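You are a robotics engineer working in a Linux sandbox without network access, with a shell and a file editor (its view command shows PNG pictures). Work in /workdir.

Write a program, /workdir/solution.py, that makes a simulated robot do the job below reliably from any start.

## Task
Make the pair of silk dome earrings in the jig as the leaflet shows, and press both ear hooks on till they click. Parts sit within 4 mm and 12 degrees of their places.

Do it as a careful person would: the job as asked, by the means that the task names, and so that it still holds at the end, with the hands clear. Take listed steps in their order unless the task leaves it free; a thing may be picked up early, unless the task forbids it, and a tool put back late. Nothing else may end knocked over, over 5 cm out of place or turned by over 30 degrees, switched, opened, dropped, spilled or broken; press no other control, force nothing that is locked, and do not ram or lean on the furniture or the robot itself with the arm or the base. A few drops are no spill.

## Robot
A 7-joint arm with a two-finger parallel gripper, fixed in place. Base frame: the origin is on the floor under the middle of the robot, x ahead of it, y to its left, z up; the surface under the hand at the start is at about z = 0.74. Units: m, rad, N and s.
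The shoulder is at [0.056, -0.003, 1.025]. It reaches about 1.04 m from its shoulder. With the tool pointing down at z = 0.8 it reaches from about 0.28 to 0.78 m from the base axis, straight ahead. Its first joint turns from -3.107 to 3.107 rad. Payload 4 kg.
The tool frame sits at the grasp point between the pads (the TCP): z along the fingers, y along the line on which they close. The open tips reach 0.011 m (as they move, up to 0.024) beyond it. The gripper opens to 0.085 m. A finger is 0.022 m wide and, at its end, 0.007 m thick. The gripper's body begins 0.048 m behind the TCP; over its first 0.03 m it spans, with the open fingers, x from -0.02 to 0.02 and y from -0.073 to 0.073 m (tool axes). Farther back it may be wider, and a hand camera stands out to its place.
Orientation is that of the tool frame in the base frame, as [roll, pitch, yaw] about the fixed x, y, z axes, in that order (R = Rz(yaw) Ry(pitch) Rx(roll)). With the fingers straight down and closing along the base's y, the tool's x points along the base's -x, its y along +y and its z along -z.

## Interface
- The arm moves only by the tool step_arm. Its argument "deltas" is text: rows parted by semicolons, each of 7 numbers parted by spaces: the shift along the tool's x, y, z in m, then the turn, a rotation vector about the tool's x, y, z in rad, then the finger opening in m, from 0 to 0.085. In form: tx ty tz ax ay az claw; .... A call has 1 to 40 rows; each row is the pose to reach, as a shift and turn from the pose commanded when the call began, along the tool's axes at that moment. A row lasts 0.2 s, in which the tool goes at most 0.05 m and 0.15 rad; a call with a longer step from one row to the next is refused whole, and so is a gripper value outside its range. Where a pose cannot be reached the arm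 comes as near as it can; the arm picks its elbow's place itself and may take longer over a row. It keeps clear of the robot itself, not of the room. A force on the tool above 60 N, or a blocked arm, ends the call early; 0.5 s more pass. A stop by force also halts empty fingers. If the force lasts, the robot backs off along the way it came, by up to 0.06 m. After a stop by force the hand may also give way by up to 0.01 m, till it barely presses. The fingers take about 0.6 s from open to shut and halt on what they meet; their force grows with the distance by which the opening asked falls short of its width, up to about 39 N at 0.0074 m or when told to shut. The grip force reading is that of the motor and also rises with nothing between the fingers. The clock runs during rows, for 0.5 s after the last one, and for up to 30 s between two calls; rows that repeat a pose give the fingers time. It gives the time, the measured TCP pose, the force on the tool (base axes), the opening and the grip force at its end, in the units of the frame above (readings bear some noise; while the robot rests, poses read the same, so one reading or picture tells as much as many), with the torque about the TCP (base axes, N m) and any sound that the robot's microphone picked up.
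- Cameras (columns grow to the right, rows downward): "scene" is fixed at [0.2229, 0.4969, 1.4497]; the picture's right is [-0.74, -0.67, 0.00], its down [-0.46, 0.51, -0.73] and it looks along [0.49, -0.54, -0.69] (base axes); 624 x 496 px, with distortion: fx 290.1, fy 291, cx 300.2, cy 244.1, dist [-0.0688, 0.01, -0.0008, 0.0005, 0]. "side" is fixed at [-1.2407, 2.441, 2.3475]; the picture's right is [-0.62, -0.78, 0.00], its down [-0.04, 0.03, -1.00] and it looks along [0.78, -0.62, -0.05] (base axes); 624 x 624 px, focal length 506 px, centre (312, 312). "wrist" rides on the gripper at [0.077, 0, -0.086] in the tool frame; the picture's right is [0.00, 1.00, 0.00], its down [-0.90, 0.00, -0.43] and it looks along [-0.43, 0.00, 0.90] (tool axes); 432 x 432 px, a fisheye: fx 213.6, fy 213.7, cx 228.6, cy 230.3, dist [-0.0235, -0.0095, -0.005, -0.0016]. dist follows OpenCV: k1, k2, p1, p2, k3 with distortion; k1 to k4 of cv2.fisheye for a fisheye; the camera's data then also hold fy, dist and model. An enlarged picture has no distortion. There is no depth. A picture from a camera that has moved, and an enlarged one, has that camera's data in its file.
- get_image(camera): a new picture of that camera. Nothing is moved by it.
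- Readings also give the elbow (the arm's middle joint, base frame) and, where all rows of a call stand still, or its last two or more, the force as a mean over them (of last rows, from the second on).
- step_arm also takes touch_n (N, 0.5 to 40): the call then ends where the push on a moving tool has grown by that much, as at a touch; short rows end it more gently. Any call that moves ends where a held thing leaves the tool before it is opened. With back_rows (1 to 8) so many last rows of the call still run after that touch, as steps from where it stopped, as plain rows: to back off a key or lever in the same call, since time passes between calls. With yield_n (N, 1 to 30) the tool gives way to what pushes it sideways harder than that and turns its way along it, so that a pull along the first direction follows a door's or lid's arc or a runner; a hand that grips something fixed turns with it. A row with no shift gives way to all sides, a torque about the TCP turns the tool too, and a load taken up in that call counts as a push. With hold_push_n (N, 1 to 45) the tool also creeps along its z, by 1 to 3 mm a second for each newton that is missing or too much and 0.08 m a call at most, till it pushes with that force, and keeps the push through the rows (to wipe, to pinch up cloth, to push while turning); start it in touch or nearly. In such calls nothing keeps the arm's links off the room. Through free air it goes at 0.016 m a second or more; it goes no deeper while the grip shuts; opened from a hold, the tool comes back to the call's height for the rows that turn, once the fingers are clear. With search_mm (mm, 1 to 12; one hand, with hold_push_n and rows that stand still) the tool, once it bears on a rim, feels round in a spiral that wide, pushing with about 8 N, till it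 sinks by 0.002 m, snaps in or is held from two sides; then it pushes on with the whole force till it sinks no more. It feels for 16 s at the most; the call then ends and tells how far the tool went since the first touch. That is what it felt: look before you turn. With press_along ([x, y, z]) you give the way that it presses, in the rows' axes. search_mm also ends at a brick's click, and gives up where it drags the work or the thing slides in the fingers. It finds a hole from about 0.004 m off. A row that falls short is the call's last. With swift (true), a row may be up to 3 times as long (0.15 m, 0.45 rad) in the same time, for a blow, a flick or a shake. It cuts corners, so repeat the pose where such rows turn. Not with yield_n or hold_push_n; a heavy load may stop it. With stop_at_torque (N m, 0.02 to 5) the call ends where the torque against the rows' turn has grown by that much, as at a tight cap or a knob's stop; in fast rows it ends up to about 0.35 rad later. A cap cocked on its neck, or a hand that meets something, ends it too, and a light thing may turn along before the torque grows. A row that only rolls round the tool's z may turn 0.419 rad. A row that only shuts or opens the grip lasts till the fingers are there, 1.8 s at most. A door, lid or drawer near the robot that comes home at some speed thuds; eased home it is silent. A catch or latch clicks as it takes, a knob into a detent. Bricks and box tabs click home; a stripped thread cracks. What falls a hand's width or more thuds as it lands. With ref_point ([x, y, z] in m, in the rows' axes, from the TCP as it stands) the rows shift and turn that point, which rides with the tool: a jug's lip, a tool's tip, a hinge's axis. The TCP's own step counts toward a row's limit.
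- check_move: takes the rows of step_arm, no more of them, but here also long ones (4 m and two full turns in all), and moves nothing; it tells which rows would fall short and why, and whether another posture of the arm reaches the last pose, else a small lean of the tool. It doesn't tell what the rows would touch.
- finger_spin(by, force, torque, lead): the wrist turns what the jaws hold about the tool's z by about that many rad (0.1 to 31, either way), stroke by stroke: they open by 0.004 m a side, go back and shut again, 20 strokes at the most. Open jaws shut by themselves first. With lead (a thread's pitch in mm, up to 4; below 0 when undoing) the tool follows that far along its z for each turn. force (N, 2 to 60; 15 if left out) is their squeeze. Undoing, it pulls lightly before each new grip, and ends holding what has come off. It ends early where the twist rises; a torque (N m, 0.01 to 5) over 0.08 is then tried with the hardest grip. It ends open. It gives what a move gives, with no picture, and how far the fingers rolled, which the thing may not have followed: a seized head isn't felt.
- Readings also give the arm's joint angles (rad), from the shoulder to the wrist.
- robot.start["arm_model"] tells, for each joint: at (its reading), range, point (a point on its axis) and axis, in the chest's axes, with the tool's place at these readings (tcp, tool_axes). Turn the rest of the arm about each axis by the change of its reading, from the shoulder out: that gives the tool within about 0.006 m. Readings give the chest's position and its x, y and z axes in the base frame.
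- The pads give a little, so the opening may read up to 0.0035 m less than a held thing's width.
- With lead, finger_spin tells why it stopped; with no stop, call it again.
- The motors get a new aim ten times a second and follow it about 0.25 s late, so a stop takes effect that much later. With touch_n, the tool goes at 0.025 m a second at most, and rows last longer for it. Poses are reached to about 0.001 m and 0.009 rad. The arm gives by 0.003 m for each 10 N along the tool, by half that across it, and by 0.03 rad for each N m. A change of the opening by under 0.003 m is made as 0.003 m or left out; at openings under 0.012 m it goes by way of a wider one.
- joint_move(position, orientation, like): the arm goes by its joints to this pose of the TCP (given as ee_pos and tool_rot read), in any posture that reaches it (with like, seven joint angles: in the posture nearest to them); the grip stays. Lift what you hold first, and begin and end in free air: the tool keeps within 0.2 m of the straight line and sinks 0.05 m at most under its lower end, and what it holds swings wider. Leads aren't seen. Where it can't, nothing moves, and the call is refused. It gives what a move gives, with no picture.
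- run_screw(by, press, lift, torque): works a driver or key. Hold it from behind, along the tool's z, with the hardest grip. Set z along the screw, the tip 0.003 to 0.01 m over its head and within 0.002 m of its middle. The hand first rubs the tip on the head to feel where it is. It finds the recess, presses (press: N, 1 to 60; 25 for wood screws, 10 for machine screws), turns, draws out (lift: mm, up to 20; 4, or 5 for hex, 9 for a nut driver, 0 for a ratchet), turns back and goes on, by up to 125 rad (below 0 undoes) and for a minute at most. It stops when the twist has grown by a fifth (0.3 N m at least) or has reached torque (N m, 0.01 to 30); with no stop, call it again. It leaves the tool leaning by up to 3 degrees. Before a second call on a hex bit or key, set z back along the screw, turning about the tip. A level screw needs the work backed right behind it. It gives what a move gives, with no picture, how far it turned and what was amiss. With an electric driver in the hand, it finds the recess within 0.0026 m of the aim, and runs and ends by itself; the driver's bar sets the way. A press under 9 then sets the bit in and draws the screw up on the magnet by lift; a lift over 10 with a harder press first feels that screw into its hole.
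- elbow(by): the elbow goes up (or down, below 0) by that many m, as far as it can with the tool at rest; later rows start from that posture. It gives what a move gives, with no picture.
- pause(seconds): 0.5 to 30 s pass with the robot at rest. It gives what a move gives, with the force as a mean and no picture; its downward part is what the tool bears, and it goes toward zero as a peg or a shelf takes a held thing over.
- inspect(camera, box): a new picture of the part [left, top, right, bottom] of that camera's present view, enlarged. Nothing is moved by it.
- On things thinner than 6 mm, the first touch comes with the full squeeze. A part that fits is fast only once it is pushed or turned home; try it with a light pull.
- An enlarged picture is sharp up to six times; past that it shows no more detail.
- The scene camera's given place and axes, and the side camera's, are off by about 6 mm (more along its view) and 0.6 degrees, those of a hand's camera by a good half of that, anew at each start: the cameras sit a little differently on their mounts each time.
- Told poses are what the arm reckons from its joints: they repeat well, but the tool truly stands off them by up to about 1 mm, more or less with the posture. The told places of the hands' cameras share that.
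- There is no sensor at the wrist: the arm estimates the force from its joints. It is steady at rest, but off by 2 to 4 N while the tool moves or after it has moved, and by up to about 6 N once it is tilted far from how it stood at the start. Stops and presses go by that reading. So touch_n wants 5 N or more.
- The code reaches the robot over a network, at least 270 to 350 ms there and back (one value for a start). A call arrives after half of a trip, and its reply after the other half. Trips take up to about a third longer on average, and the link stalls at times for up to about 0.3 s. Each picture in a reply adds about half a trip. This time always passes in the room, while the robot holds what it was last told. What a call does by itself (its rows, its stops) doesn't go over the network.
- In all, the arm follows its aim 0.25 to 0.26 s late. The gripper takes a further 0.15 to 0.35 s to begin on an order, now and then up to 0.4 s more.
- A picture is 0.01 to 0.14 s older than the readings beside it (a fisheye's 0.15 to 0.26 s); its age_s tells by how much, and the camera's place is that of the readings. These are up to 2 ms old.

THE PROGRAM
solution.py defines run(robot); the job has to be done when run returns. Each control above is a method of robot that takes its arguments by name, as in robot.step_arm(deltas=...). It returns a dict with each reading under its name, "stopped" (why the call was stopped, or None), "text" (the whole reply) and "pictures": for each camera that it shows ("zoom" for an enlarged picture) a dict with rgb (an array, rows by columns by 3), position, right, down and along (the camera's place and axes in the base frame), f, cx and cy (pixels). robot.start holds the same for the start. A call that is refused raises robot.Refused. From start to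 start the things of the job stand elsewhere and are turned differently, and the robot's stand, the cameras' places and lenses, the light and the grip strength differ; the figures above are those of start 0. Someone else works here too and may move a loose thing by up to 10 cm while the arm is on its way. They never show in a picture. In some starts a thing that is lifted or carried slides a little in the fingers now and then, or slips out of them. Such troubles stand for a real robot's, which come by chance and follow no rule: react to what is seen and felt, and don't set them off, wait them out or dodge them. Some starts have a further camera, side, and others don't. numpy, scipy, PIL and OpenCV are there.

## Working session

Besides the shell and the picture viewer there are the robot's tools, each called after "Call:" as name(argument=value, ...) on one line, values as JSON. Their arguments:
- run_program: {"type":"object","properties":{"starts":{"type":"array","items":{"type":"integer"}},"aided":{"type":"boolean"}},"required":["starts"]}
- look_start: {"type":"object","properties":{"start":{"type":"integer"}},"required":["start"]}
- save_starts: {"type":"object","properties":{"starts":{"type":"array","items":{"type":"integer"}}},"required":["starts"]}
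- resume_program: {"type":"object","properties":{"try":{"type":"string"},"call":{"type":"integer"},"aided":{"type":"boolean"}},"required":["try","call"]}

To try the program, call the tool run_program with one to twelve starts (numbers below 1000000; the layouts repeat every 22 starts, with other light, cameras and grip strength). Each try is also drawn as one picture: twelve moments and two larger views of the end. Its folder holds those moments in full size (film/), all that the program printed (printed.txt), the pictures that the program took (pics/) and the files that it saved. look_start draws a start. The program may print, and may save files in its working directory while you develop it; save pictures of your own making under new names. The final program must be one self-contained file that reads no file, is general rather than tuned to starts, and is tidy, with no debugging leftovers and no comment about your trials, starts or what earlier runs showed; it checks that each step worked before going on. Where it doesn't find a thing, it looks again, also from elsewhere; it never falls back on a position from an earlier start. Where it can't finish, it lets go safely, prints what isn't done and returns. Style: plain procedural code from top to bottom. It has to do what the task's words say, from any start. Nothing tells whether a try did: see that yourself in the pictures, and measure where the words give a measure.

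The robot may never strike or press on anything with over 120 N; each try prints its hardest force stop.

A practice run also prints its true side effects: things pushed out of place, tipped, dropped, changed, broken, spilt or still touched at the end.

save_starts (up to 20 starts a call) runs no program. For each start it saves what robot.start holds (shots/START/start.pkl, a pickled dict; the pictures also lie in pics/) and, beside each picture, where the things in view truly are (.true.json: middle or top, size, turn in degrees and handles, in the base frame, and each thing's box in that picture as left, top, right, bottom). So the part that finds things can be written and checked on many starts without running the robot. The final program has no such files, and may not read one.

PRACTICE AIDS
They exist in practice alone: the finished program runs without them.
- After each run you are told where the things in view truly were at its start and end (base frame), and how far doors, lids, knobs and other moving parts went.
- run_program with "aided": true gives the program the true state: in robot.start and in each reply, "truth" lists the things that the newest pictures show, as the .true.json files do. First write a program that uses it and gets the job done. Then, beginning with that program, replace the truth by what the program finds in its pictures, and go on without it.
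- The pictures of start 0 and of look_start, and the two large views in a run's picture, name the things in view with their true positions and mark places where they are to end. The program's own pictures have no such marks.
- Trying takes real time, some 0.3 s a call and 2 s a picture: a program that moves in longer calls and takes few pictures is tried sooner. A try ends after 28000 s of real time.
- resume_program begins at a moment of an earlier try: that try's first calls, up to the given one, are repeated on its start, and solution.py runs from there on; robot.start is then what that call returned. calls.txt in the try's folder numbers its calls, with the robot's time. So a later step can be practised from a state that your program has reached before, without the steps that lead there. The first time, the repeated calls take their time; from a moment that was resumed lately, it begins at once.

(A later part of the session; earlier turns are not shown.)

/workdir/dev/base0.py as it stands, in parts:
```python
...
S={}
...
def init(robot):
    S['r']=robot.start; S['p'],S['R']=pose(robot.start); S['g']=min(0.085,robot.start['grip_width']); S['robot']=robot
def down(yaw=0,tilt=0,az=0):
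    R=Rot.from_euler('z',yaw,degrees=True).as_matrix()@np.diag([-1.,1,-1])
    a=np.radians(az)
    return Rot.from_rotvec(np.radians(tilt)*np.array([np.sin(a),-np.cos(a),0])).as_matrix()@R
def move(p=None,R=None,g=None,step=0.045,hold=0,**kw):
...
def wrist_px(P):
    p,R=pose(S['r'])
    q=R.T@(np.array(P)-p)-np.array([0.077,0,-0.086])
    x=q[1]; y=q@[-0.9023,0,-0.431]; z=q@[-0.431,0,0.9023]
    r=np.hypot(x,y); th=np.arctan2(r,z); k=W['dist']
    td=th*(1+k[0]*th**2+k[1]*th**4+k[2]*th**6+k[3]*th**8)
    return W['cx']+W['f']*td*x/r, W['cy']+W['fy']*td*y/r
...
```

```bash
cd /workdir; d=$(ls -d runs/* | tail -1); cat $d/printed.txt | cut -c1-420; ls $d/pics
```

```text
move [0.55 0.   0.95] err mm [-0.1  0.5  0.3] rot [ 0.002  0.002 -0.004] F [0.5, 0.0, -0.8] w 0.085 0.0 stop None [] t 2.9 real 2.6
time: 2.9
ee_pos: [0.5499, 0.0005, 0.9503]
tool_rot: [-3.14, -0.002, -3.138]
force: [0.5, 0.0, -0.8]
moment: [-0.15, 0.03, -0.11]
grip_width: 0.085
grip_force: 0.0
joint angles: [-0.166, 0.529, -0.264, 1.489, 0.147, 1.145, 3.023]
elbow: [0.2671, -0.04, 1.3889]
joints allow a turn about the tool's z of: [6.283, -0.698]
chest position: [0.0001, 0.0002, 1.0246]
chest axes: [[1.0, 0.0, 0.0], [0.0, 1.0, 0.0], [0.0, 0.0, 1.0]]
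dict_keys(['stopped', 'text', 'time', 'ee_pos', 'tool_rot', 'force', 'moment', 'grip_width', 'grip_force', 'joint angles', 'elbow', "joints allow a turn about the tool's z of", 'chest position', 'chest axes', 'truth', 'pictures'])
{'name': 'earring jig', 'centre': [0.523, -0.005, 0.762], 'size': [0.15, 0.064, 0.023], 'yaw': -179.0, 'tilt': 0, 'foot_top_z': [0.751, 0.774]}
{'name': 'pearl drop pin', 'centre': [0.55, 0.16, 0.783], 'size': [0.009, 0.009, 0.064], 'yaw': -90.0, 'tilt': 0, 'foot_top_z': [0.751, 0.815]}
{'name': 'silk dome', 'centre': [0.725, -0.076, 0.761], 'size': [0.036, 0.036, 0.02], 'yaw': 9.0, 'tilt': 0, 'foot_top_z': [0.751, 0.772]}
{'name': 'stone spacer', 'centre': [0.625, -0.042, 0.755], 'size': [0.014, 0.014, 0.008], 'yaw': -169.0, 'tilt': 0, 'foot_top_z': [0.751, 0.759]}
{'name': 'silk bead', 'centre': [0.615, 0.186, 0.758], 'size': [0.018, 0.018, 0.014], 'yaw': 8.0, 'tilt': 0, 'foot_top_z': [0.751, 0.765]}
{'name': 'pearl drop pin', 'centre': [0.55, -0.11, 0.783], 'size': [0.009, 0.009, 0.064], 'yaw': -90.0, 'tilt': 0, 'foot_top_z': [0.751, 0.815]}
{'name': 'silk dome', 'centre': [0.644, 0.104, 0.761], 'size': [0.036, 0.036, 0.02], 'yaw': -129.0, 'tilt': 0, 'foot_top_z': [0.751, 0.771]}
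{'name': 'stone spacer', 'centre': [0.621, -0.155, 0.755], 'size': [0.014, 0.014, 0.008], 'yaw': -7.0, 'tilt': 0, 'foot_top_z': [0.751, 0.759]}
{'name': 'silk bead', 'centre': [0.709, -0.134, 0.758], 'size': [0.018, 0.018, 0.014], 'yaw': -42.0, 'tilt': 0, 'foot_top_z': [0.751, 0.765]}
{'name': 'ear hook', 'centre': [0.676, 0.01, 0.757], 'size': [0.016, 0.014, 0.029], 'yaw': 163.0, 'tilt': 90, 'foot_top_z': [0.748, 0.766]}
{'name': 'ear hook', 'centre': [0.755, 0.019, 0.75], 'size': [0.016, 0.014, 0.029], 'yaw': -90.0, 'tilt': 72, 'foot_top_z': [0.739, 0.761]}
{'name': 'earring board', 'centre': [0.635, 0.025, 0.749], 'size': [0.52, 0.24, 0.019], 'yaw': -90.0, 'tilt': 0, 'foot_top_z': [0.74, 0.759]}
{'name': 'earring leaflet', 'centre': [0.907, 0.037, 0.873], 'size': [0.42, 0.193, 0.265], 'yaw': -86.0, 'tilt': 0, 'foot_top_z': [0.74, 1.005]}
move [ 0.68 -0.1   0.93] err mm [0.4 2.  1.1] rot [-0.    -0.    -0.001] F [0.1, -2.5, -1.4] w 0.085 0.0 stop None [] t 5.0 real 1.9
zoom 188 231 (432, 432, 3) {'position': [0.5674, -0.099, 0.9569], 'right': [-0.0011, 1.0, 0.0008], 'down': [0.4927, -0.0001, 0.8702], 'along': [0.8702, 0.0014, -0.4927], 'f': 949.3, 'cx': 411.5, 'cy': 212.5, 'age_s': 0.185} 4.44 times; it has an f, cx and cy of its own real 0.9
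zoom 254 231 (432, 432, 3) {'position': [0.5674, -0.0989, 0.9569], 'right': [-0.0012, 1.0, 0.0006], 'down': [0.4927, 0.0, 0.8702], 'along': [0.8702, 0.0014, -0.4927], 'f': 969.7, 'cx': 96.7, 'cy': 212.1, 'age_s': 0.166} 4.54 times; it has an f, cx and cy of its own real 0.9
move [ 0.625 -0.042  0.815] err mm [ 0.1 -1.   0.3] rot [-0.    -0.004 -0.   ] F [-0.6, -0.4, 0.2] w 0.085 0.1 stop None [] t 8.7 real 2.5
zoom 230 238 (432, 432, 3) {'position': [0.548, -0.0427, 0.9007], 'right': [-0.0003, 1.0, -0.0001], 'down': [0.9008, 0.0003, 0.4342], 'along': [0.4342, 0.0001, -0.9008], 'f': 1248.8, 'cx': 213.4, 'cy': 168.8, 'age_s': 0.182} 5.85 times; it has an f, cx and cy of its own real 0.8
move [0.676 0.01  0.817] err mm [-0.1 -0.1 -0.5] rot [-0.001  0.001  0.   ] F [0.5, 0.4, 0.3] w 0.085 0.0 stop None [] t 10.6 real 1.3
zoom 229 239 (432, 432, 3) {'position': [0.599, 0.01, 0.9024], 'right': [-0.0005, 1.0, 0.0011], 'down': [0.9026, 0.0, 0.4304], 'along': [0.4304, 0.0012, -0.9026], 'f': 1246.5, 'cx': 219.4, 'cy': 162.9, 'age_s': 0.178} 5.84 times; it has an f, cx and cy of its own real 1.1
move [0.644 0.104 0.821] err mm [-0.3 -0.4 -0.1] rot [ 0.002 -0.002 -0.002] F [0.1, -1.1, 0.0] w 0.085 0.2 stop None [] t 12.7 real 1.5
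zoom 229 239 (432, 432, 3) {'position': [0.567, 0.1034, 0.9065], 'right': [-0.0011, 1.0, 0.0008], 'down': [0.9023, 0.0007, 0.4311], 'along': [0.4311, 0.0011, -0.9023], 'f': 1248.8, 'cx': 213.4, 'cy': 162.4, 'age_s': 0.184} 5.85 times; it has an f, cx and cy of its own real 0.8
move [0.615 0.186 0.818] err mm [ 0.4 -1.  -0.1] rot [ 0.004 -0.003  0.002] F [1.6, -1.8, -0.9] w 0.085 0.1 stop None [] t 14.5 real 1.3
zoom 230 238 (432, 432, 3) {'position': [0.5381, 0.1856, 0.9035], 'right': [-0.0009, 1.0, 0.0004], 'down': [0.9021, 0.0007, 0.4315], 'along': [0.4315, 0.0008, -0.9021], 'f': 1248.8, 'cx': 207.1, 'cy': 168.8, 'age_s': 0.169} 5.85 times; it has an f, cx and cy of its own real 0.7
move [0.55  0.16  0.843] err mm [ 1.1 -0.2  0.1] rot [0. 0. 0.] F [-0.2, -0.2, -0.4] w 0.085 0.1 stop None [] t 17.0 real 1.8
zoom 229 237 (432, 432, 3) {'position': [0.4741, 0.1601, 0.929], 'right': [-0.0005, 1.0, 0.0012], 'down': [0.9023, -0.0, 0.4312], 'along': [0.4312, 0.0013, -0.9023], 'f': 1251.1, 'cx': 219.4, 'cy': 175.1, 'age_s': 0.163} 5.86 times; it has an f, cx and cy of its own real 1.1
move [ 0.523 -0.005  0.85 ] err mm [ 0.9 -0.9  0.1] rot [-0.004 -0.002 -0.002] F [1.1, -1.1, -0.6] w 0.085 0.1 stop None [] t 19.2 real 1.7
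zoom 229 229 (432, 432, 3) {'position': [0.4471, -0.0051, 0.9354], 'right': [-0.0008, 1.0, 0.0015], 'down': [0.9024, 0.0, 0.4309], 'along': [0.4309, 0.0017, -0.9024], 'f': 605.4, 'cx': 214.7, 'cy': 223.3, 'age_s': 0.166} 2.83 times; it has an f, cx and cy of its own real 0.8
000_scene.json
000_scene.png
000_side.json
000_side.png
000_wrist.json
000_wrist.png
003_zoom.json
003_zoom.png
005_zoom.json
005_zoom.png
007_zoom.json
007_zoom.png
010_zoom.json
010_zoom.png
012_zoom.json
012_zoom.png
014_zoom.json
014_zoom.png
017_zoom.json
017_zoom.png
019_zoom.json
019_zoom.png
020_zoom.json
020_zoom.png
```

```bash
cd /workdir; cat > dev/mont.py <<'E'
import sys
from PIL import Image, ImageDraw
# usage: mont.py out cols size files...
out,cols,size=sys.argv[1],int(sys.argv[2]),int(sys.argv[3]); fs=sys.argv[4:]
rows=(len(fs)+cols-1)//cols
W=Image.new('RGB',(cols*size,rows*size))
for i,f in enumerate(fs):
    im=Image.open(f).convert('RGB'); s=size/max(im.size); im=im.resize((int(im.size[0]*s),int(im.size[1]*s)),Image.LANCZOS)
    ImageDraw.Draw(im).text((3,3),f.split('/')[-1][:-4],fill=(255,0,255))
    W.paste(im,(i%cols*size,i//cols*size))
W.save(out)
E
python3 dev/mont.py /tmp/m.png 3 500 runs/003_start1/pics/*zoom.png
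```

```text
(no output)
```

View /tmp/m.png

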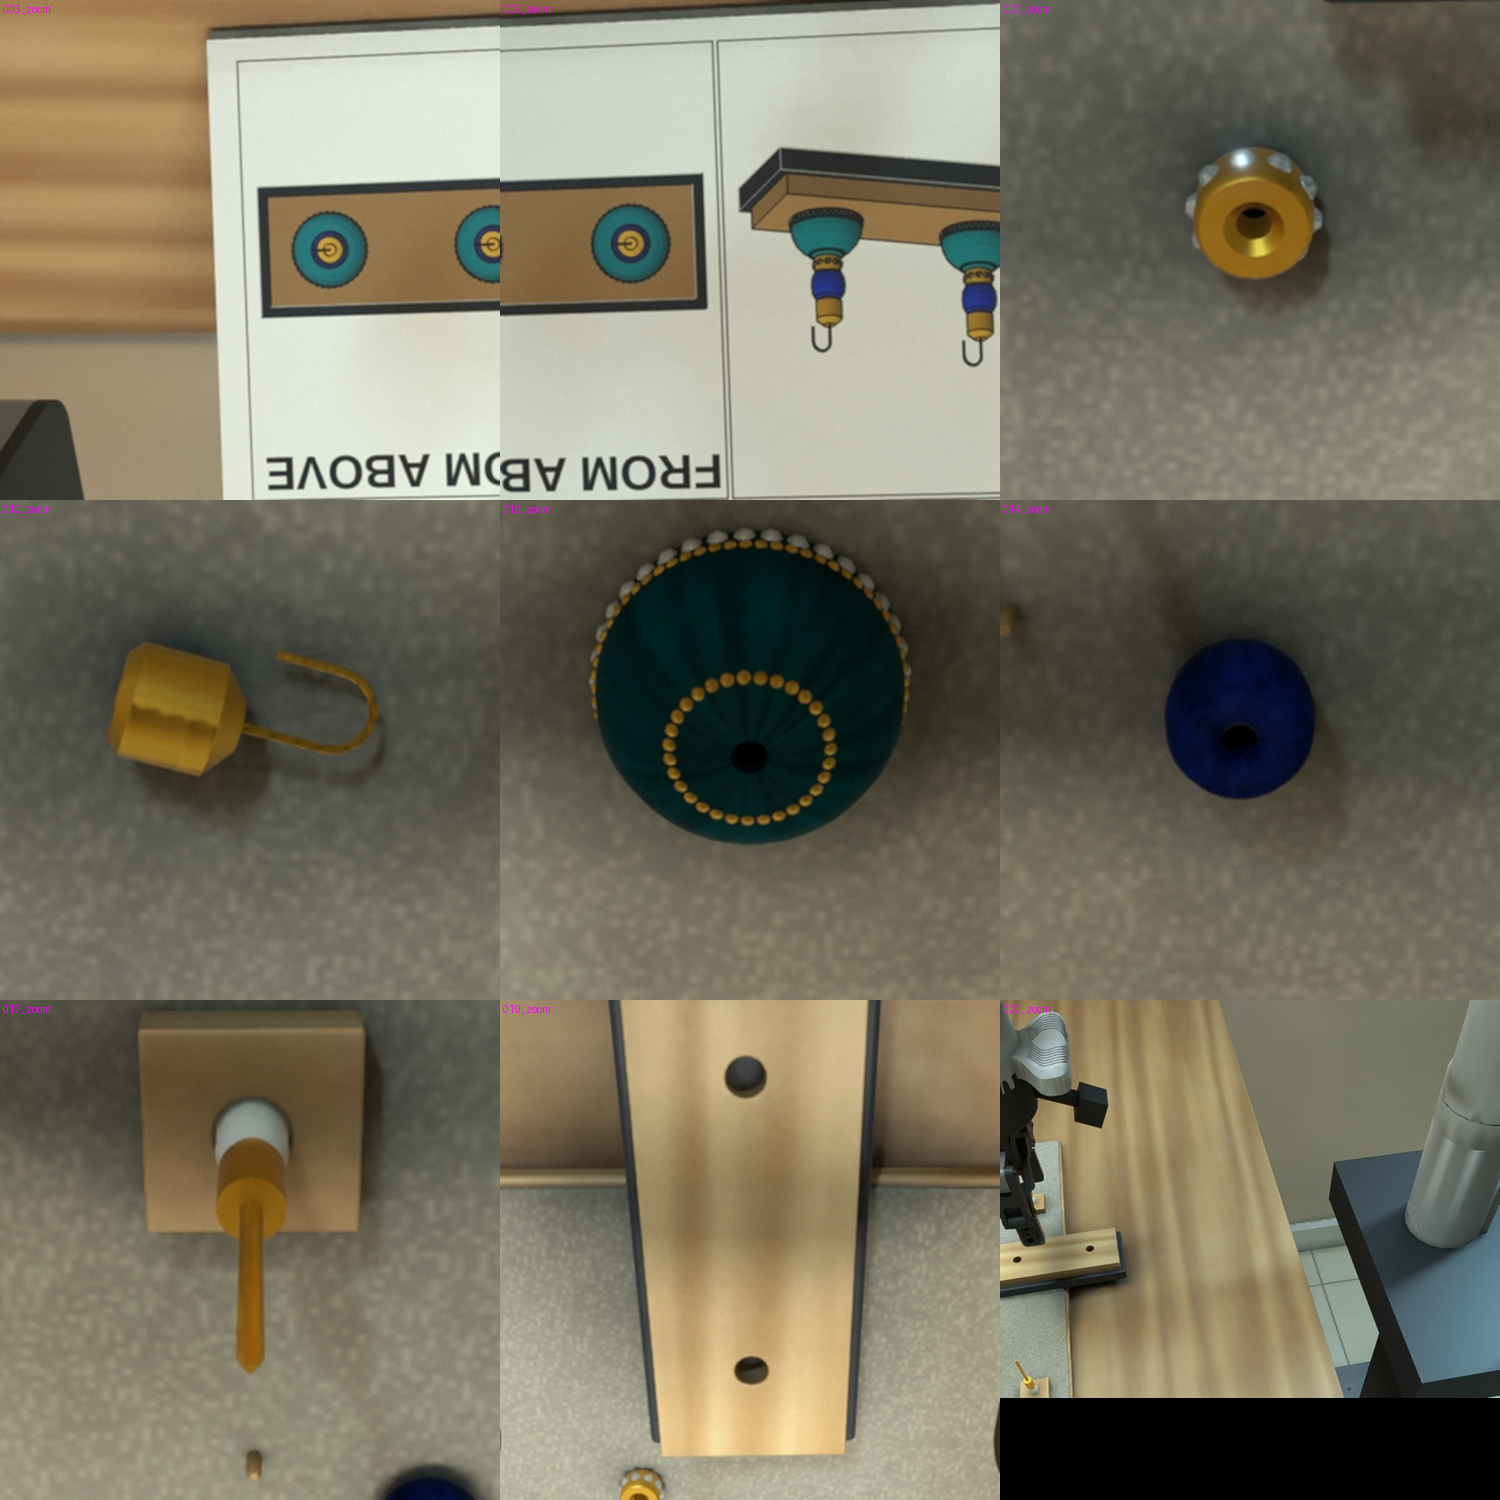

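```bash
cd /workdir; cat dev/base0.py > solution.py; cat >> solution.py <<'E'
LOG=[]
def shot(P,half=36,tag=''):
    u,v=wrist_px(P)
    r=S['robot'].inspect(camera='wrist',box=[int(u-half),int(v-half),int(u+half),int(v+half)])
    LOG.append(dict(tag=tag,pic=r['pictures']['zoom'],r={k:v for k,v in r.items() if k!='pictures'},last={k:v for k,v in S['r'].items() if k!='pictures'},box=[int(u-half),int(v-half),int(u+half),int(v+half)]))
def run(robot):
    init(robot)
    move([0.523,-0.005,0.86],down(90))
    move([0.523,-0.005,0.776],step=0.02,touch_n=8)
    move(g=0.04,hold=4)
    move([0.523,-0.005,0.82],step=0.015)
    r=robot.pause(seconds=1); print(r['text'])
    move([0.44,0.0,0.82],down(0),step=0.03)
    move([0.44,0.0,0.755],step=0.01,touch_n=6)
    move(g=0.085,hold=3)
    move([0.44,0.0,0.85])
    # fingertip reach
    for g in (0.085,0.04,0.014,0.0):
        move([0.44,0.13,0.775],down(0),g,hold=3)
        move([0.44,0.13,0.74],step=0.002,touch_n=6)
        print('  touch at',S['r']['ee_pos'],S['r']['text'][:200])
        move([0.44,0.13,0.80])
    move(g=0.085)
    P=np.array([0.44,0,0.763])
    for yaw,tilt,az,h in [(0,0,0,.05),(0,0,0,.12),(-90,0,0,.05),(-170,0,0,.05),(-90,25,90,.05),(0,0,0,.05),(90,0,0,.05),(90,25,-90,.05),(170,0,0,.05),(90,0,0,.05),(0,25,0,.05)]:
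        R=down(yaw,tilt,az)
        move(P-R[:,2]*h,R,hold=2)
        print(S['r']['joint angles'],S['r']["joints allow a turn about the tool's z of"] if "joints allow a turn about the tool's z of" in S['r'] else None)
        shot(P,70,'jig')
    move([0.45,0.1,0.9],down(0))
    for nm,P in (('pin',[0.55,0.16,0.783]),('bead',[0.615,0.186,0.758]),('dome',[0.644,0.104,0.761]),('hook',[0.676,0.01,0.757]),('spacer',[0.621,-0.155,0.755])):
        P=np.array(P)
        for yaw,tilt,az in [(0,0,0),(0,30,0)]:
            R=down(yaw,tilt,az)
            move(P+[0,0,0.06+(0.02 if nm=='pin' else 0)],R,hold=2)
            shot(P,55 if nm=='pin' else 36,nm)
    move([0.5,0.1,0.9],down(0))
    robot.get_image(camera='wrist')
    robot.get_image(camera='scene')
    pickle.dump(LOG,open('log.pkl','wb'))
E
```

```text
(no output)
```

Call:
run_program(starts=[1])

```text
start 1: the program crashed; ended at 100 s after 47 calls; force stops 0; side effects: none; picture: runs/004_start1/film.png
truly, at the start (base frame, m): earring jig middle [0.523, -0.005, 0.762], turned -179.0 degrees; pearl drop pin middle [0.55, 0.16, 0.783], turned -90.0 degrees; silk dome middle [0.725, -0.076, 0.761], turned 9.0 degrees; stone spacer middle [0.625, -0.042, 0.755], turned -169.0 degrees; silk bead middle [0.615, 0.186, 0.758], turned 8.0 degrees; pearl drop pin middle [0.55, -0.11, 0.783], turned -90.0 degrees; silk dome middle [0.644, 0.104, 0.761], turned -129.0 degrees; stone spacer middle [0.621, -0.155, 0.755], turned -7.0 degrees; silk bead middle [0.709, -0.134, 0.758], turned -42.0 degrees; ear hook middle [0.676, 0.01, 0.757], turned 163.0 degrees; ear hook middle [0.755, 0.019, 0.75], turned -90.0 degrees; earring board middle [0.635, 0.025, 0.749], turned -90.0 degrees
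truly, at the end (base frame, m): earring jig middle [0.523, -0.005, 0.762], turned -179.0 degrees; pearl drop pin middle [0.55, 0.16, 0.783], turned -90.0 degrees; silk dome middle [0.725, -0.076, 0.761], turned 9.0 degrees; stone spacer middle [0.625, -0.042, 0.755], turned -169.0 degrees; silk bead middle [0.615, 0.186, 0.758], turned 8.0 degrees; pearl drop pin middle [0.55, -0.11, 0.783], turned -90.0 degrees; silk dome middle [0.644, 0.104, 0.761], turned -129.0 degrees; stone spacer middle [0.621, -0.155, 0.755], turned -7.0 degrees; silk bead middle [0.709, -0.134, 0.758], turned -42.0 degrees; ear hook middle [0.676, 0.01, 0.757], turned 163.0 degrees; ear hook middle [0.755, 0.019, 0.75], turned -90.0 degrees; earring board middle [0.635, 0.025, 0.749], turned -90.0 degrees; earring leaflet middle [0.907, 0.037, 0.873], turned -86.0 degrees
9, 0.862, 0.937, -1.262] [3.84, -4.712]
move [ 0.44   -0.0211  0.8083] err mm [-32.   85.6  33.9] rot [-0.148  0.001  0.313] F [1.4, 0.0, 0.1] w 0.085 0.1 stop None [] t 73.7 real 3.2
[-1.051, 1.121, -1.518, 2.248, 1.189, 0.82, 0.12] [5.411, -3.142]
move [0.44  0.    0.813] err mm [-24.3  85.1  33.5] rot [ 0.002 -0.002  0.342] F [0.5, -0.4, -0.4] w 0.085 0.1 stop None [] t 77.8 real 2.6
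[-0.59, 1.157, -1.599, 2.037, 1.189, 1.414, 1.377] [6.283, -1.745]
move [0.44  0.    0.813] err mm [-24.6  84.8  33. ] rot [0.001 0.005 0.346] F [-0.4, -1.1, -1.3] w 0.085 0.0 stop None [] t 82.1 real 2.6
[-0.552, 1.358, -1.789, 2.037, 1.283, 1.67, 2.845] [6.283, -0.175]
move [0.44   0.0211 0.8083] err mm [-17.9  83.4  34. ] rot [-0.147 -0.003  0.315] F [-0.6, -0.4, -0.2] w 0.085 0.0 stop None [] t 84.6 real 1.4
[-0.187, 1.262, -1.48, 1.731, 1.152, 1.852, 2.845] [6.283, -0.175]
move [0.44  0.    0.813] err mm [-21.5  99.4  29.4] rot [-0.268  0.236  1.346] F [-0.8, 0.0, -0.2] w 0.085 0.0 stop None [] t 86.8 real 1.4
[-0.234, 1.454, -1.775, 1.874, 1.314, 2.049, 3.056] [6.283, 0.0]
move [0.44  0.    0.813] err mm [-21.1  99.2  29.4] rot [0.184 0.304 1.345] F [0.1, 0.2, 0.2] w 0.085 0.1 stop None [] t 90.7 real 2.5
[-0.251, 1.087, -1.372, 1.874, 1.126, 1.59, 1.85] [6.283, -1.396]
move [0.4189 0.     0.8083] err mm [ -5.1 117.2  23.3] rot [ 0.846 -0.189  1.085] F [0.2, 0.8, 0.1] w 0.085 0.0 stop None [] t 94.9 real 2.5
[0.265, 1.007, -0.853, 1.749, 1.028, 1.632, 0.218] [5.411, -2.967]
move [0.45 0.1  0.9 ] err mm [72.1 37.3 17.1] rot [ 0.305 -0.184  1.344] F [-0.4, -0.2, 0.4] w 0.085 0.1 stop None [] t 97.2 real 1.4
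move [0.55  0.16  0.863] err mm [  51.1 -115.7   42.4] rot [ 0.306 -0.186  1.344] F [-0.2, 0.4, 0.7] w 0.085 0.1 stop None [] t 99.1 real 1.3
Traceback (most recent call last):
  File "solution.py", line 73, in run
    shot(P,55 if nm=='pin' else 36,nm)
    ~~~~^^^^^^^^^^^^^^^^^^^^^^^^^^^^^^
  File "solution.py", line 41, in shot
    r=S['robot'].inspect(camera='wrist',box=[int(u-half),int(v-half),int(u+half),int(v+half)])
Refused: -8 is not a number from 0 to 432
```

```bash
cd /workdir; d=$(ls -d runs/* | tail -1); cat $d/printed.txt | cut -c1-170 | head -75; ls $d
```

```text
move [ 0.523 -0.005  0.86 ] err mm [-31.5  57.3  33.8] rot [0.001 0.002 0.343] F [0.7, -0.9, -0.4] w 0.085 0.1 stop None [] t 4.0 real 4.1
move [ 0.523 -0.005  0.776] err mm [-32.5  54.9  33.8] rot [-0.     0.004  0.352] F [0.7, -0.3, -0.6] w 0.085 0.0 stop None [] t 8.3 real 3.8
move [ 0.523 -0.005  0.776] err mm [-32.5  55.   33.9] rot [-0.     0.004  0.352] F [0.4, 0.0, -0.7] w 0.0398 0.1 stop None [] t 11.1 real 2.6
move [ 0.523 -0.005  0.82 ] err mm [-31.5  56.9  33.5] rot [0.    0.003 0.344] F [-0.9, -0.7, -0.7] w 0.0398 0.0 stop None [] t 12.5 real 1.3
time: 14.4
ee_pos: [0.4915, 0.0518, 0.8535]
tool_rot: [-3.141, -0.003, -1.915]
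force: [-1.0, -0.6, -0.6]
mean force: [-0.9, -0.67, -0.66]
moment: [0.13, -0.12, -0.24]
grip_width: 0.0398
grip_force: 0.1
joint angles: [-0.51, 1.595, -2.03, 1.805, 1.484, 2.026, 3.06]
elbow: [0.4201, -0.218, 1.0202]
chest position: [0.0001, 0.0002, 1.0246]
chest axes: [[1.0, 0.0, 0.0], [0.0, 1.0, 0.0], [0.0, 0.0, 1.0]]
move [0.44 0.   0.82] err mm [-24.8  84.9  33.5] rot [0.002 0.    0.346] F [1.5, -0.4, -1.4] w 0.0398 0.1 stop None [] t 17.6 real 3.3
move [0.44  0.    0.755] err mm [-24.8  85.   33.8] rot [0.002 0.    0.344] F [0.4, -0.1, -0.3] w 0.0398 0.1 stop None [] t 21.1 real 3.0
move [0.44  0.    0.755] err mm [-24.7  84.9  34. ] rot [0.002 0.    0.344] F [0.2, -0.2, -0.2] w 0.085 0.1 stop None [] t 23.1 real 2.1
move [0.44 0.   0.85] err mm [-25.1  85.   33.8] rot [ 0.001 -0.001  0.344] F [0.8, -0.9, -0.9] w 0.085 0.1 stop None [] t 24.6 real 1.4
move [0.44  0.13  0.775] err mm [19.  76.8 33.1] rot [0.002 0.    0.344] F [1.5, -1.0, -0.5] w 0.085 0.1 stop None [] t 26.8 real 1.9
move [0.44 0.13 0.74] err mm [19.2 76.6 33.6] rot [0.002 0.    0.344] F [0.0, -1.1, -0.3] w 0.085 0.0 stop None [] t 31.2 real 4.1
  touch at [0.4592, 0.2066, 0.7736] time: 31.2
ee_pos: [0.4592, 0.2066, 0.7736]
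tool_rot: [-3.14, 0.0, 2.798]
force: [0.0, -1.1, -0.3]
moment: [0.15, -0.02, -0.01]
grip_width: 0.085
grip_force: 0.0
joint angles: [-0.232, 1.36, -1.482, 1
move [0.44 0.13 0.8 ] err mm [19.  77.1 33.9] rot [0.001 0.    0.344] F [0.0, -0.3, -0.7] w 0.085 0.0 stop None [] t 32.6 real 1.2
move [0.44  0.13  0.775] err mm [19.5 77.5 33.3] rot [0.002 0.    0.344] F [1.2, -0.5, -0.2] w 0.0406 0.0 stop None [] t 34.7 real 2.2
move [0.44 0.13 0.74] err mm [19.1 77.2 33.3] rot [0.002 0.    0.344] F [0.3, -0.6, 0.5] w 0.0402 0.1 stop None [] t 39.3 real 4.0
  touch at [0.4591, 0.2072, 0.7733] time: 39.3
ee_pos: [0.4591, 0.2072, 0.7733]
tool_rot: [-3.14, 0.0, 2.798]
force: [0.3, -0.6, 0.5]
moment: [0.04, 0.01, 0.04]
grip_width: 0.0402
grip_force: 0.1
joint angles: [-0.23, 1.353, -1.473, 1.8
move [0.44 0.13 0.8 ] err mm [19.2 77.3 33.4] rot [0.002 0.    0.344] F [-0.3, -0.9, -0.2] w 0.0406 0.1 stop None [] t 40.7 real 1.6
move [0.44  0.13  0.775] err mm [18.9 77.  33.4] rot [0.002 0.    0.344] F [0.6, -2.2, -0.2] w 0.014 0.0 stop None [] t 42.4 real 1.5
move [0.44 0.13 0.74] err mm [18.9 77.  33. ] rot [0.003 0.003 0.344] F [-0.2, -0.3, 0.2] w 0.0144 0.1 stop None [] t 46.9 real 3.8
  touch at [0.4589, 0.207, 0.773] time: 46.9
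ee_pos: [0.4589, 0.207, 0.773]
tool_rot: [-3.138, -0.002, 2.798]
force: [-0.2, -0.3, 0.2]
moment: [0.14, -0.08, 0.11]
grip_width: 0.0144
grip_force: 0.1
joint angles: [-0.23, 1.356, -1.475,
move [0.44 0.13 0.8 ] err mm [19.2 77.3 33.4] rot [0.002 0.    0.346] F [-1.0, -0.4, -1.2] w 0.0144 0.2 stop None [] t 48.2 real 1.5
move [0.44  0.13  0.775] err mm [19.  77.  33.2] rot [0.002 0.    0.344] F [0.6, 0.1, -0.4] w 0.0 29.3 stop None [] t 49.9 real 1.5
move [0.44 0.13 0.74] err mm [18.7 77.3 33.3] rot [0.002 0.    0.344] F [0.2, -1.4, 0.8] w 0.0 29.2 stop None [] t 54.3 real 4.6
  touch at [0.4587, 0.2073, 0.7733] time: 54.3
ee_pos: [0.4587, 0.2073, 0.7733]
tool_rot: [-3.14, 0.0, 2.798]
force: [0.2, -1.4, 0.8]
moment: [0.22, 0.02, 0.09]
grip_width: 0.0
grip_force: 29.2
joint angles: [-0.23, 1.353, -1.473, 1.81,
move [0.44 0.13 0.8 ] err mm [18.9 77.4 33.9] rot [0.002 0.    0.346] F [0.1, 0.2, -0.9] w 0.0 28.8 stop None [] t 55.7 real 1.7
move [0.44 0.13 0.8 ] err mm [18.8 77.3 33.5] rot [0.002 0.    0.346] F [0.1, 0.3, -0.8] w 0.085 0.1 stop None [] t 57.6 real 1.6
move [0.44  0.    0.813] err mm [-24.9  84.5  33.6] rot [0.002 0.    0.346] F [0.5, 1.1, -0.4] w 0.085 0.2 stop None [] t 59.5 real 1.5
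[-0.581, 1.234, -1.672, 2.035, 1.223, 1.51, 1.337] [6.283, -1.745]
move [0.44  0.    0.883] err mm [-25.2  85.2  33.8] rot [0.002 0.    0.346] F [0.9, -0.4, -1.0] w 0.085 0.0 stop None [] t 61.6 real 1.6
[-0.6, 1.126, -1.791, 1.939, 1.079, 1.602, 1.401] [5.585, -1.745]
move [0.44  0.    0.813] err mm [-25.1  85.1  33.6] rot [-0.001 -0.004  0.342] F [1.0, -0.5, 0.7] w 0.085 0.0 stop None [] t 65.9 real 3.3
[-0.581, 0.967, -1.407, 2.035, 1.068, 1.19, -0.075] [5.236, -3.316]
move [0.44  0.    0.813] err mm [-24.7  84.7  33.4] rot [-0.004  0.002  0.342] F [0.5, -1.2, -1.2] w 0.085 0.0 stop None [] t 69.7 real 3.0
[-0.503, 0.74, -1.121, 2.039, 0.862, 0.937, -1.262] [3.84, -4.712]
move [ 0.44   -0.0211  0.8083] err mm [-32.   85.6  33.9] rot [-0.148  0.001  0.313] F [1.4, 0.0, 0.1] w 0.085 0.1 stop None [] t 73.7 real 3.2
[-1.051, 1.121, -1.518, 2.248, 1.189, 0.82, 0.12] [5.411, -3.142]
calls.txt
film
film.png
pics
printed.txt
solution.py
```

```bash
cd /workdir
cat > dev/base1.py <<'E'
import numpy as np, time, pickle
from scipy.spatial.transform import Rotation as Rot
S={}
UP=np.array([0,0,1.])
def rot(v): return Rot.from_rotvec(v).as_matrix()
def rz(a): return rot([0,0,a])
def ry(a): return rot([0,a,0])
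def wrap(a): return (a+np.pi)%(2*np.pi)-np.pi
def pose(r=None):
    r=r or S['r']
    return np.array(r['ee_pos'],float), Rot.from_euler('xyz',r['tool_rot']).as_matrix()
def init(robot):
    S['r']=robot.start; S['g']=0.085; S['robot']=robot
def hand(cam,tilt=0):
    "cam: azimuth of camera side (deg); tilt>0 lifts the camera"
    return rz(np.radians(cam))@ry(-np.radians(tilt))@np.diag([1.,-1,-1])
SH=np.array([0.06,0,1.025])
def ik(p,R):
    w=p-0.3095*R[:,2]-SH; d=np.linalg.norm(w); a,b=0.4208,0.3144
    d=min(d,a+b-1e-6)
    q1=np.arctan2(w[1],w[0]); q4=np.arccos((d*d-a*a-b*b)/(2*a*b))
    q2=np.arctan2(np.hypot(*w[:2]),w[2])-np.arctan2(b*np.sin(q4),a+b*np.cos(q4))
    M=(rz(q1)@ry(q2+q4)).T@R@rz(np.pi)
    q5,q6,q7=Rot.from_matrix(M).as_euler('ZYZ')
    return np.array([q1,q2,0,q4,-q5,q6,-q7])
def split(R):
    ax=np.cross(-UP,R[:,2]); s=np.linalg.norm(ax)
    lean=ax/max(s,1e-9)*np.arctan2(s,-R[2,2])
    x=rot(-lean)@R[:,0]
    return lean,np.arctan2(x[1],x[0])
def move(p=None,R=None,g=None,step=0.045,hold=0,quiet=False,**kw):
    p0,R0=pose()
    p=p0 if p is None else np.array(p,float); R=R0 if R is None else R; g=S['g'] if g is None else g
    l0,s0=split(R0); l1,s1=split(R)
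    q0,q1=ik(p0,R0),ik(p,R)
    want=q1[6]-S['r']['joint angles'][6]+q1[0]-q0[0]
    ds=want+wrap(s1-s0-want)
    n=int(max(1,np.ceil(np.linalg.norm(p-p0)/step),np.ceil((abs(ds)+np.linalg.norm(l1-l0))/0.14)))
    rows=[]
    for k in range(1,n+1):
        f=k/n; Rk=rot(l0+f*(l1-l0))@hand(np.degrees(s0+f*ds))
        rows.append((p0+f*(p-p0),Rk))
    rows+=[rows[-1]]*hold
    t=time.time()
    while rows:
        part,rows=rows[:40],rows[40:]
        r=S['robot'].step_arm(deltas=';'.join(' '.join('%.5f'%v for v in np.r_[R0.T@(a-p0),Rot.from_matrix(R0.T@b).as_rotvec(),g]) for a,b in part),**kw)
        p0,R0=part[-1]
    S['r']=r; S['g']=g
    pm,Rm=pose(r)
    if not quiet: print('move',np.round(p,4),'err',np.round((pm-p)*1e3,1),np.round(Rot.from_matrix(R.T@Rm).as_rotvec()*1e3),'F',r['force'],'w',r['grip_width'],r['grip_force'],'stop',r['stopped'],'q',np.round(r['joint angles'],1),'t',r['time'])
    return r
def jmove(p,R):
    r=S['robot'].joint_move(position=list(map(float,p)),orientation=Rot.from_matrix(R).as_euler('xyz').tolist(),like=ik(np.array(p),R).tolist())
    S['r']=r
    print('jmove',r['ee_pos'],r['joint angles'],np.round(ik(np.array(p),R),2),r['time'])
W=dict(f=213.6,fy=213.7,cx=228.6,cy=230.3,dist=[-0.0235,-0.0095,-0.005,-0.0016])
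def wrist_px(P):
    p,R=pose(S['r'])
    q=R.T@(np.array(P)-p)-np.array([0.077,0,-0.086])
    x=q[1]; y=q@[-0.9023,0,-0.431]; z=q@[-0.431,0,0.9023]
    r=np.hypot(x,y); th=np.arctan2(r,z); k=W['dist']
    td=th*(1+k[0]*th**2+k[1]*th**4+k[2]*th**6+k[3]*th**8)
    return W['cx']+W['f']*td*x/r, W['cy']+W['fy']*td*y/r
LOG=[]
def shot(P,half=36,tag=''):
    u,v=np.clip(wrist_px(P),half,432-half)
    box=[int(u-half),int(v-half),int(u+half),int(v+half)]
    r=S['robot'].inspect(camera='wrist',box=box)
    LOG.append(dict(tag=tag,pic=r['pictures']['zoom'],r={k:v for k,v in r.items() if k!='pictures'},last={k:v for k,v in S['r'].items() if k!='pictures'},box=box))
    return r
E
cat dev/base1.py > solution.py; cat >> solution.py <<'E'
def run(robot):
  try:
    init(robot)
    jmove([0.5,0.0,1.0],hand(90))
    move([0.523,-0.005,0.86],hand(181))  if False else None
    move([0.523,-0.005,0.86],hand(1))
    move([0.523,-0.005,0.776],step=0.02,touch_n=8)
    move(g=0.04,hold=4)
    move([0.523,-0.005,0.82],step=0.015)
    r=robot.pause(seconds=1); print(r['text'][:200])
    move([0.44,0.0,0.82],hand(90),step=0.03)
    move([0.44,0.0,0.755],step=0.01,touch_n=6)
    move(g=0.085,hold=3)
    move([0.44,0.0,0.85])
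    for g in (0.085,0.04,0.014):
        move([0.44,0.13,0.775],hand(90),g,hold=3)
        move([0.44,0.13,0.74],step=0.002,touch_n=6)
        move([0.44,0.13,0.80])
    move(g=0.085)
    move([0.44,0.13,0.85])
    P=np.array([0.44,0,0.763])
    for cam,tilt,h in [(150,0,.05),(150,0,.12),(90,0,.05),(90,25,.05),(0,0,.05),(0,-20,.07),(-90,0,.05),(-90,25,.05),(-150,0,.05)]:
        R=hand(cam,tilt)
        move(P-R[:,2]*h,R,hold=2)
        shot(P,70,'jig')
    for i in range(4):
        move(P+[0.01,0.01,.05],R)
    for i in range(3):
        move(P+[0.012,0.011,.05],R)
    move([0.45,0.1,0.9],hand(90))
    for nm,P in (('pin',[0.55,0.16,0.783]),('bead',[0.615,0.186,0.758]),('dome',[0.644,0.104,0.761]),('hook',[0.676,0.01,0.757]),('spacer',[0.621,-0.155,0.755])):
        P=np.array(P)
        for cam,tilt in [(90,0),(90,-40)]:
            R=hand(cam,tilt)
            move(P+([0,0,0.06+(0.02 if nm=='pin' else 0)] if tilt==0 else [0,0,0.075]),R,hold=2)
            shot(P,55 if nm=='pin' else 36,nm)
    move([0.55,0.0,0.9],hand(90))
    robot.get_image(camera='wrist')
    robot.inspect(camera='scene',box=[100,60,360,320])
    move([0.55,0.0,0.9],hand(0))
    robot.inspect(camera='scene',box=[100,60,360,320])
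  finally:
    pickle.dump(LOG,open('log.pkl','wb'))
E
```

```text
(no output)
```

Call:
run_program(starts=[1])

```text
start 1: the program ran to its end; ended at 128 s after 72 calls; force stops 0; side effects: none; picture: runs/005_start1/film.png
truly, at the start (base frame, m): earring jig middle [0.523, -0.005, 0.762], turned -179.0 degrees; pearl drop pin middle [0.55, 0.16, 0.783], turned -90.0 degrees; silk dome middle [0.725, -0.076, 0.761], turned 9.0 degrees; stone spacer middle [0.625, -0.042, 0.755], turned -169.0 degrees; silk bead middle [0.615, 0.186, 0.758], turned 8.0 degrees; pearl drop pin middle [0.55, -0.11, 0.783], turned -90.0 degrees; silk dome middle [0.644, 0.104, 0.761], turned -129.0 degrees; stone spacer middle [0.621, -0.155, 0.755], turned -7.0 degrees; silk bead middle [0.709, -0.134, 0.758], turned -42.0 degrees; ear hook middle [0.676, 0.01, 0.757], turned 163.0 degrees; ear hook middle [0.755, 0.019, 0.75], turned -90.0 degrees; earring board middle [0.635, 0.025, 0.749], turned -90.0 degrees
truly, at the end (base frame, m): earring jig middle [0.441, -0.001, 0.751], turned -90.0 degrees; pearl drop pin middle [0.55, 0.16, 0.783], turned -90.0 degrees; silk dome middle [0.725, -0.076, 0.761], turned 9.0 degrees; stone spacer middle [0.625, -0.042, 0.755], turned -169.0 degrees; silk bead middle [0.615, 0.186, 0.758], turned 8.0 degrees; pearl drop pin middle [0.55, -0.11, 0.783], turned -90.0 degrees; silk dome middle [0.644, 0.104, 0.761], turned -129.0 degrees; stone spacer middle [0.621, -0.155, 0.755], turned -7.0 degrees; silk bead middle [0.709, -0.134, 0.758], turned -42.0 degrees; ear hook middle [0.676, 0.01, 0.757], turned 163.0 degrees; ear hook middle [0.755, 0.019, 0.75], turned -90.0 degrees; earring board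 middle [0.635, 0.025, 0.749], turned -90.0 degrees; earring leaflet middle [0.907, 0.037, 0.873], turned -86.0 degrees
.6  0.7  0.9  2.  -0.8  0.8 -1.9] t 81.3
move [0.45  0.01  0.813] err [ 0.  -0.6  0.9] [-4.  4. -7.] F [0.0, 0.3, -0.7] w 0.085 0.0 stop None q [ 0.6  0.7  0.9  2.  -0.8  0.8 -1.9] t 82.5
move [0.452 0.011 0.813] err [ 0.5  0.  -0.5] [ 2. -2.  2.] F [-0.9, 0.3, -1.2] w 0.085 0.1 stop None q [ 0.6  0.7  0.9  2.  -0.8  0.8 -1.9] t 83.5
move [0.452 0.011 0.813] err [-0.5  0.1 -0.4] [ 2. -2.  2.] F [-0.6, 0.6, -1.2] w 0.085 0.0 stop None q [ 0.6  0.7  0.9  2.  -0.8  0.8 -1.9] t 84.6
move [0.452 0.011 0.813] err [ 0.4 -0.1  0.7] [ 2. -2.  2.] F [0.2, 0.9, -1.3] w 0.085 0.0 stop None q [ 0.6  0.7  0.9  2.  -0.8  0.8 -1.9] t 85.7
move [0.45 0.1  0.9 ] err [-0.1  0.   0.1] [ 2. -4. -7.] F [0.2, -1.0, -0.3] w 0.085 0.0 stop None q [ 0.1  0.4 -0.1  1.9  0.1  0.9  1.3] t 92.5
move [0.55  0.16  0.863] err [-0.3 -0.3 -1.1] [4. 3. 5.] F [0.9, -0.9, -0.9] w 0.085 0.0 stop None q [ 0.2  0.7 -0.1  1.5  0.1  1.   1.2] t 94.4
move [0.55  0.16  0.858] err [0.5 0.3 0.7] [ 5.  1. -0.] F [-1.5, 0.4, 0.9] w 0.085 0.1 stop None q [0.7 1.  0.1 1.2 0.4 1.4 0.8] t 97.4
move [0.615 0.186 0.818] err [-0.1 -0.1  0.5] [-4.  2. -5.] F [-0.5, -1.0, -0.1] w 0.085 0.0 stop None q [ 0.3  0.9 -0.1  1.3  0.1  1.   1.2] t 100.2
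move [0.615 0.186 0.833] err [-0.7  0.2 -0.6] [-1. -3. -2.] F [0.6, 0.8, -0.5] w 0.085 0.1 stop None q [0.7 1.2 0.2 0.8 0.4 1.6 0.9] t 103.3
move [0.644 0.104 0.821] err [ 0.8 -0.2  0.4] [-2.  3. -0.] F [-0.7, -0.1, -0.4] w 0.085 0.1 stop None q [ 0.1  0.9 -0.1  1.2  0.1  1.   1.3] t 106.3
move [0.644 0.104 0.836] err [-0.6 -0.1 -0.3] [8. 0. 1.] F [0.1, -0.4, 0.2] w 0.085 0.1 stop None q [0.5 1.1 0.2 0.9 0.5 1.5 1. ] t 109.3
move [0.676 0.01  0.817] err [0.3 0.5 0.5] [-8. -4. -3.] F [0.2, -0.7, 0.4] w 0.085 0.1 stop None q [-0.1  0.9 -0.2  1.1  0.2  1.1  1.5] t 112.3
move [0.676 0.01  0.832] err [0.6 0.2 0.4] [ 2.  2. -2.] F [-0.5, 1.2, 1.3] w 0.085 0.0 stop None q [0.4 1.1 0.2 1.  0.5 1.3 1.1] t 115.1
move [ 0.621 -0.155  0.815] err [-0.2  0.   0.4] [-5. -3. -2.] F [0.9, -0.2, -0.7] w 0.085 0.0 stop None q [-0.4  0.9 -0.2  1.3  0.2  1.   1.7] t 117.9
move [ 0.621 -0.155  0.83 ] err [ 0.  -0.3 -0.4] [6. 3. 3.] F [0.2, 1.1, 0.2] w 0.085 0.0 stop None q [0.2 0.9 0.3 1.4 0.6 1.  1.1] t 120.7
move [0.55 0.   0.9 ] err [-0.3 -0.7  0.2] [ 1. -7. -7.] F [-1.0, 0.7, 0.0] w 0.085 0.0 stop None q [-0.1  0.6 -0.1  1.6  0.1  1.   1.5] t 123.3
move [0.55 0.   0.9 ] err [-0.3  0.7 -0.3] [4. 0. 2.] F [0.3, -0.8, -0.5] w 0.085 0.2 stop None q [ 0.2  0.6  0.3  1.6 -0.2  1.   0.2] t 127.5
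```

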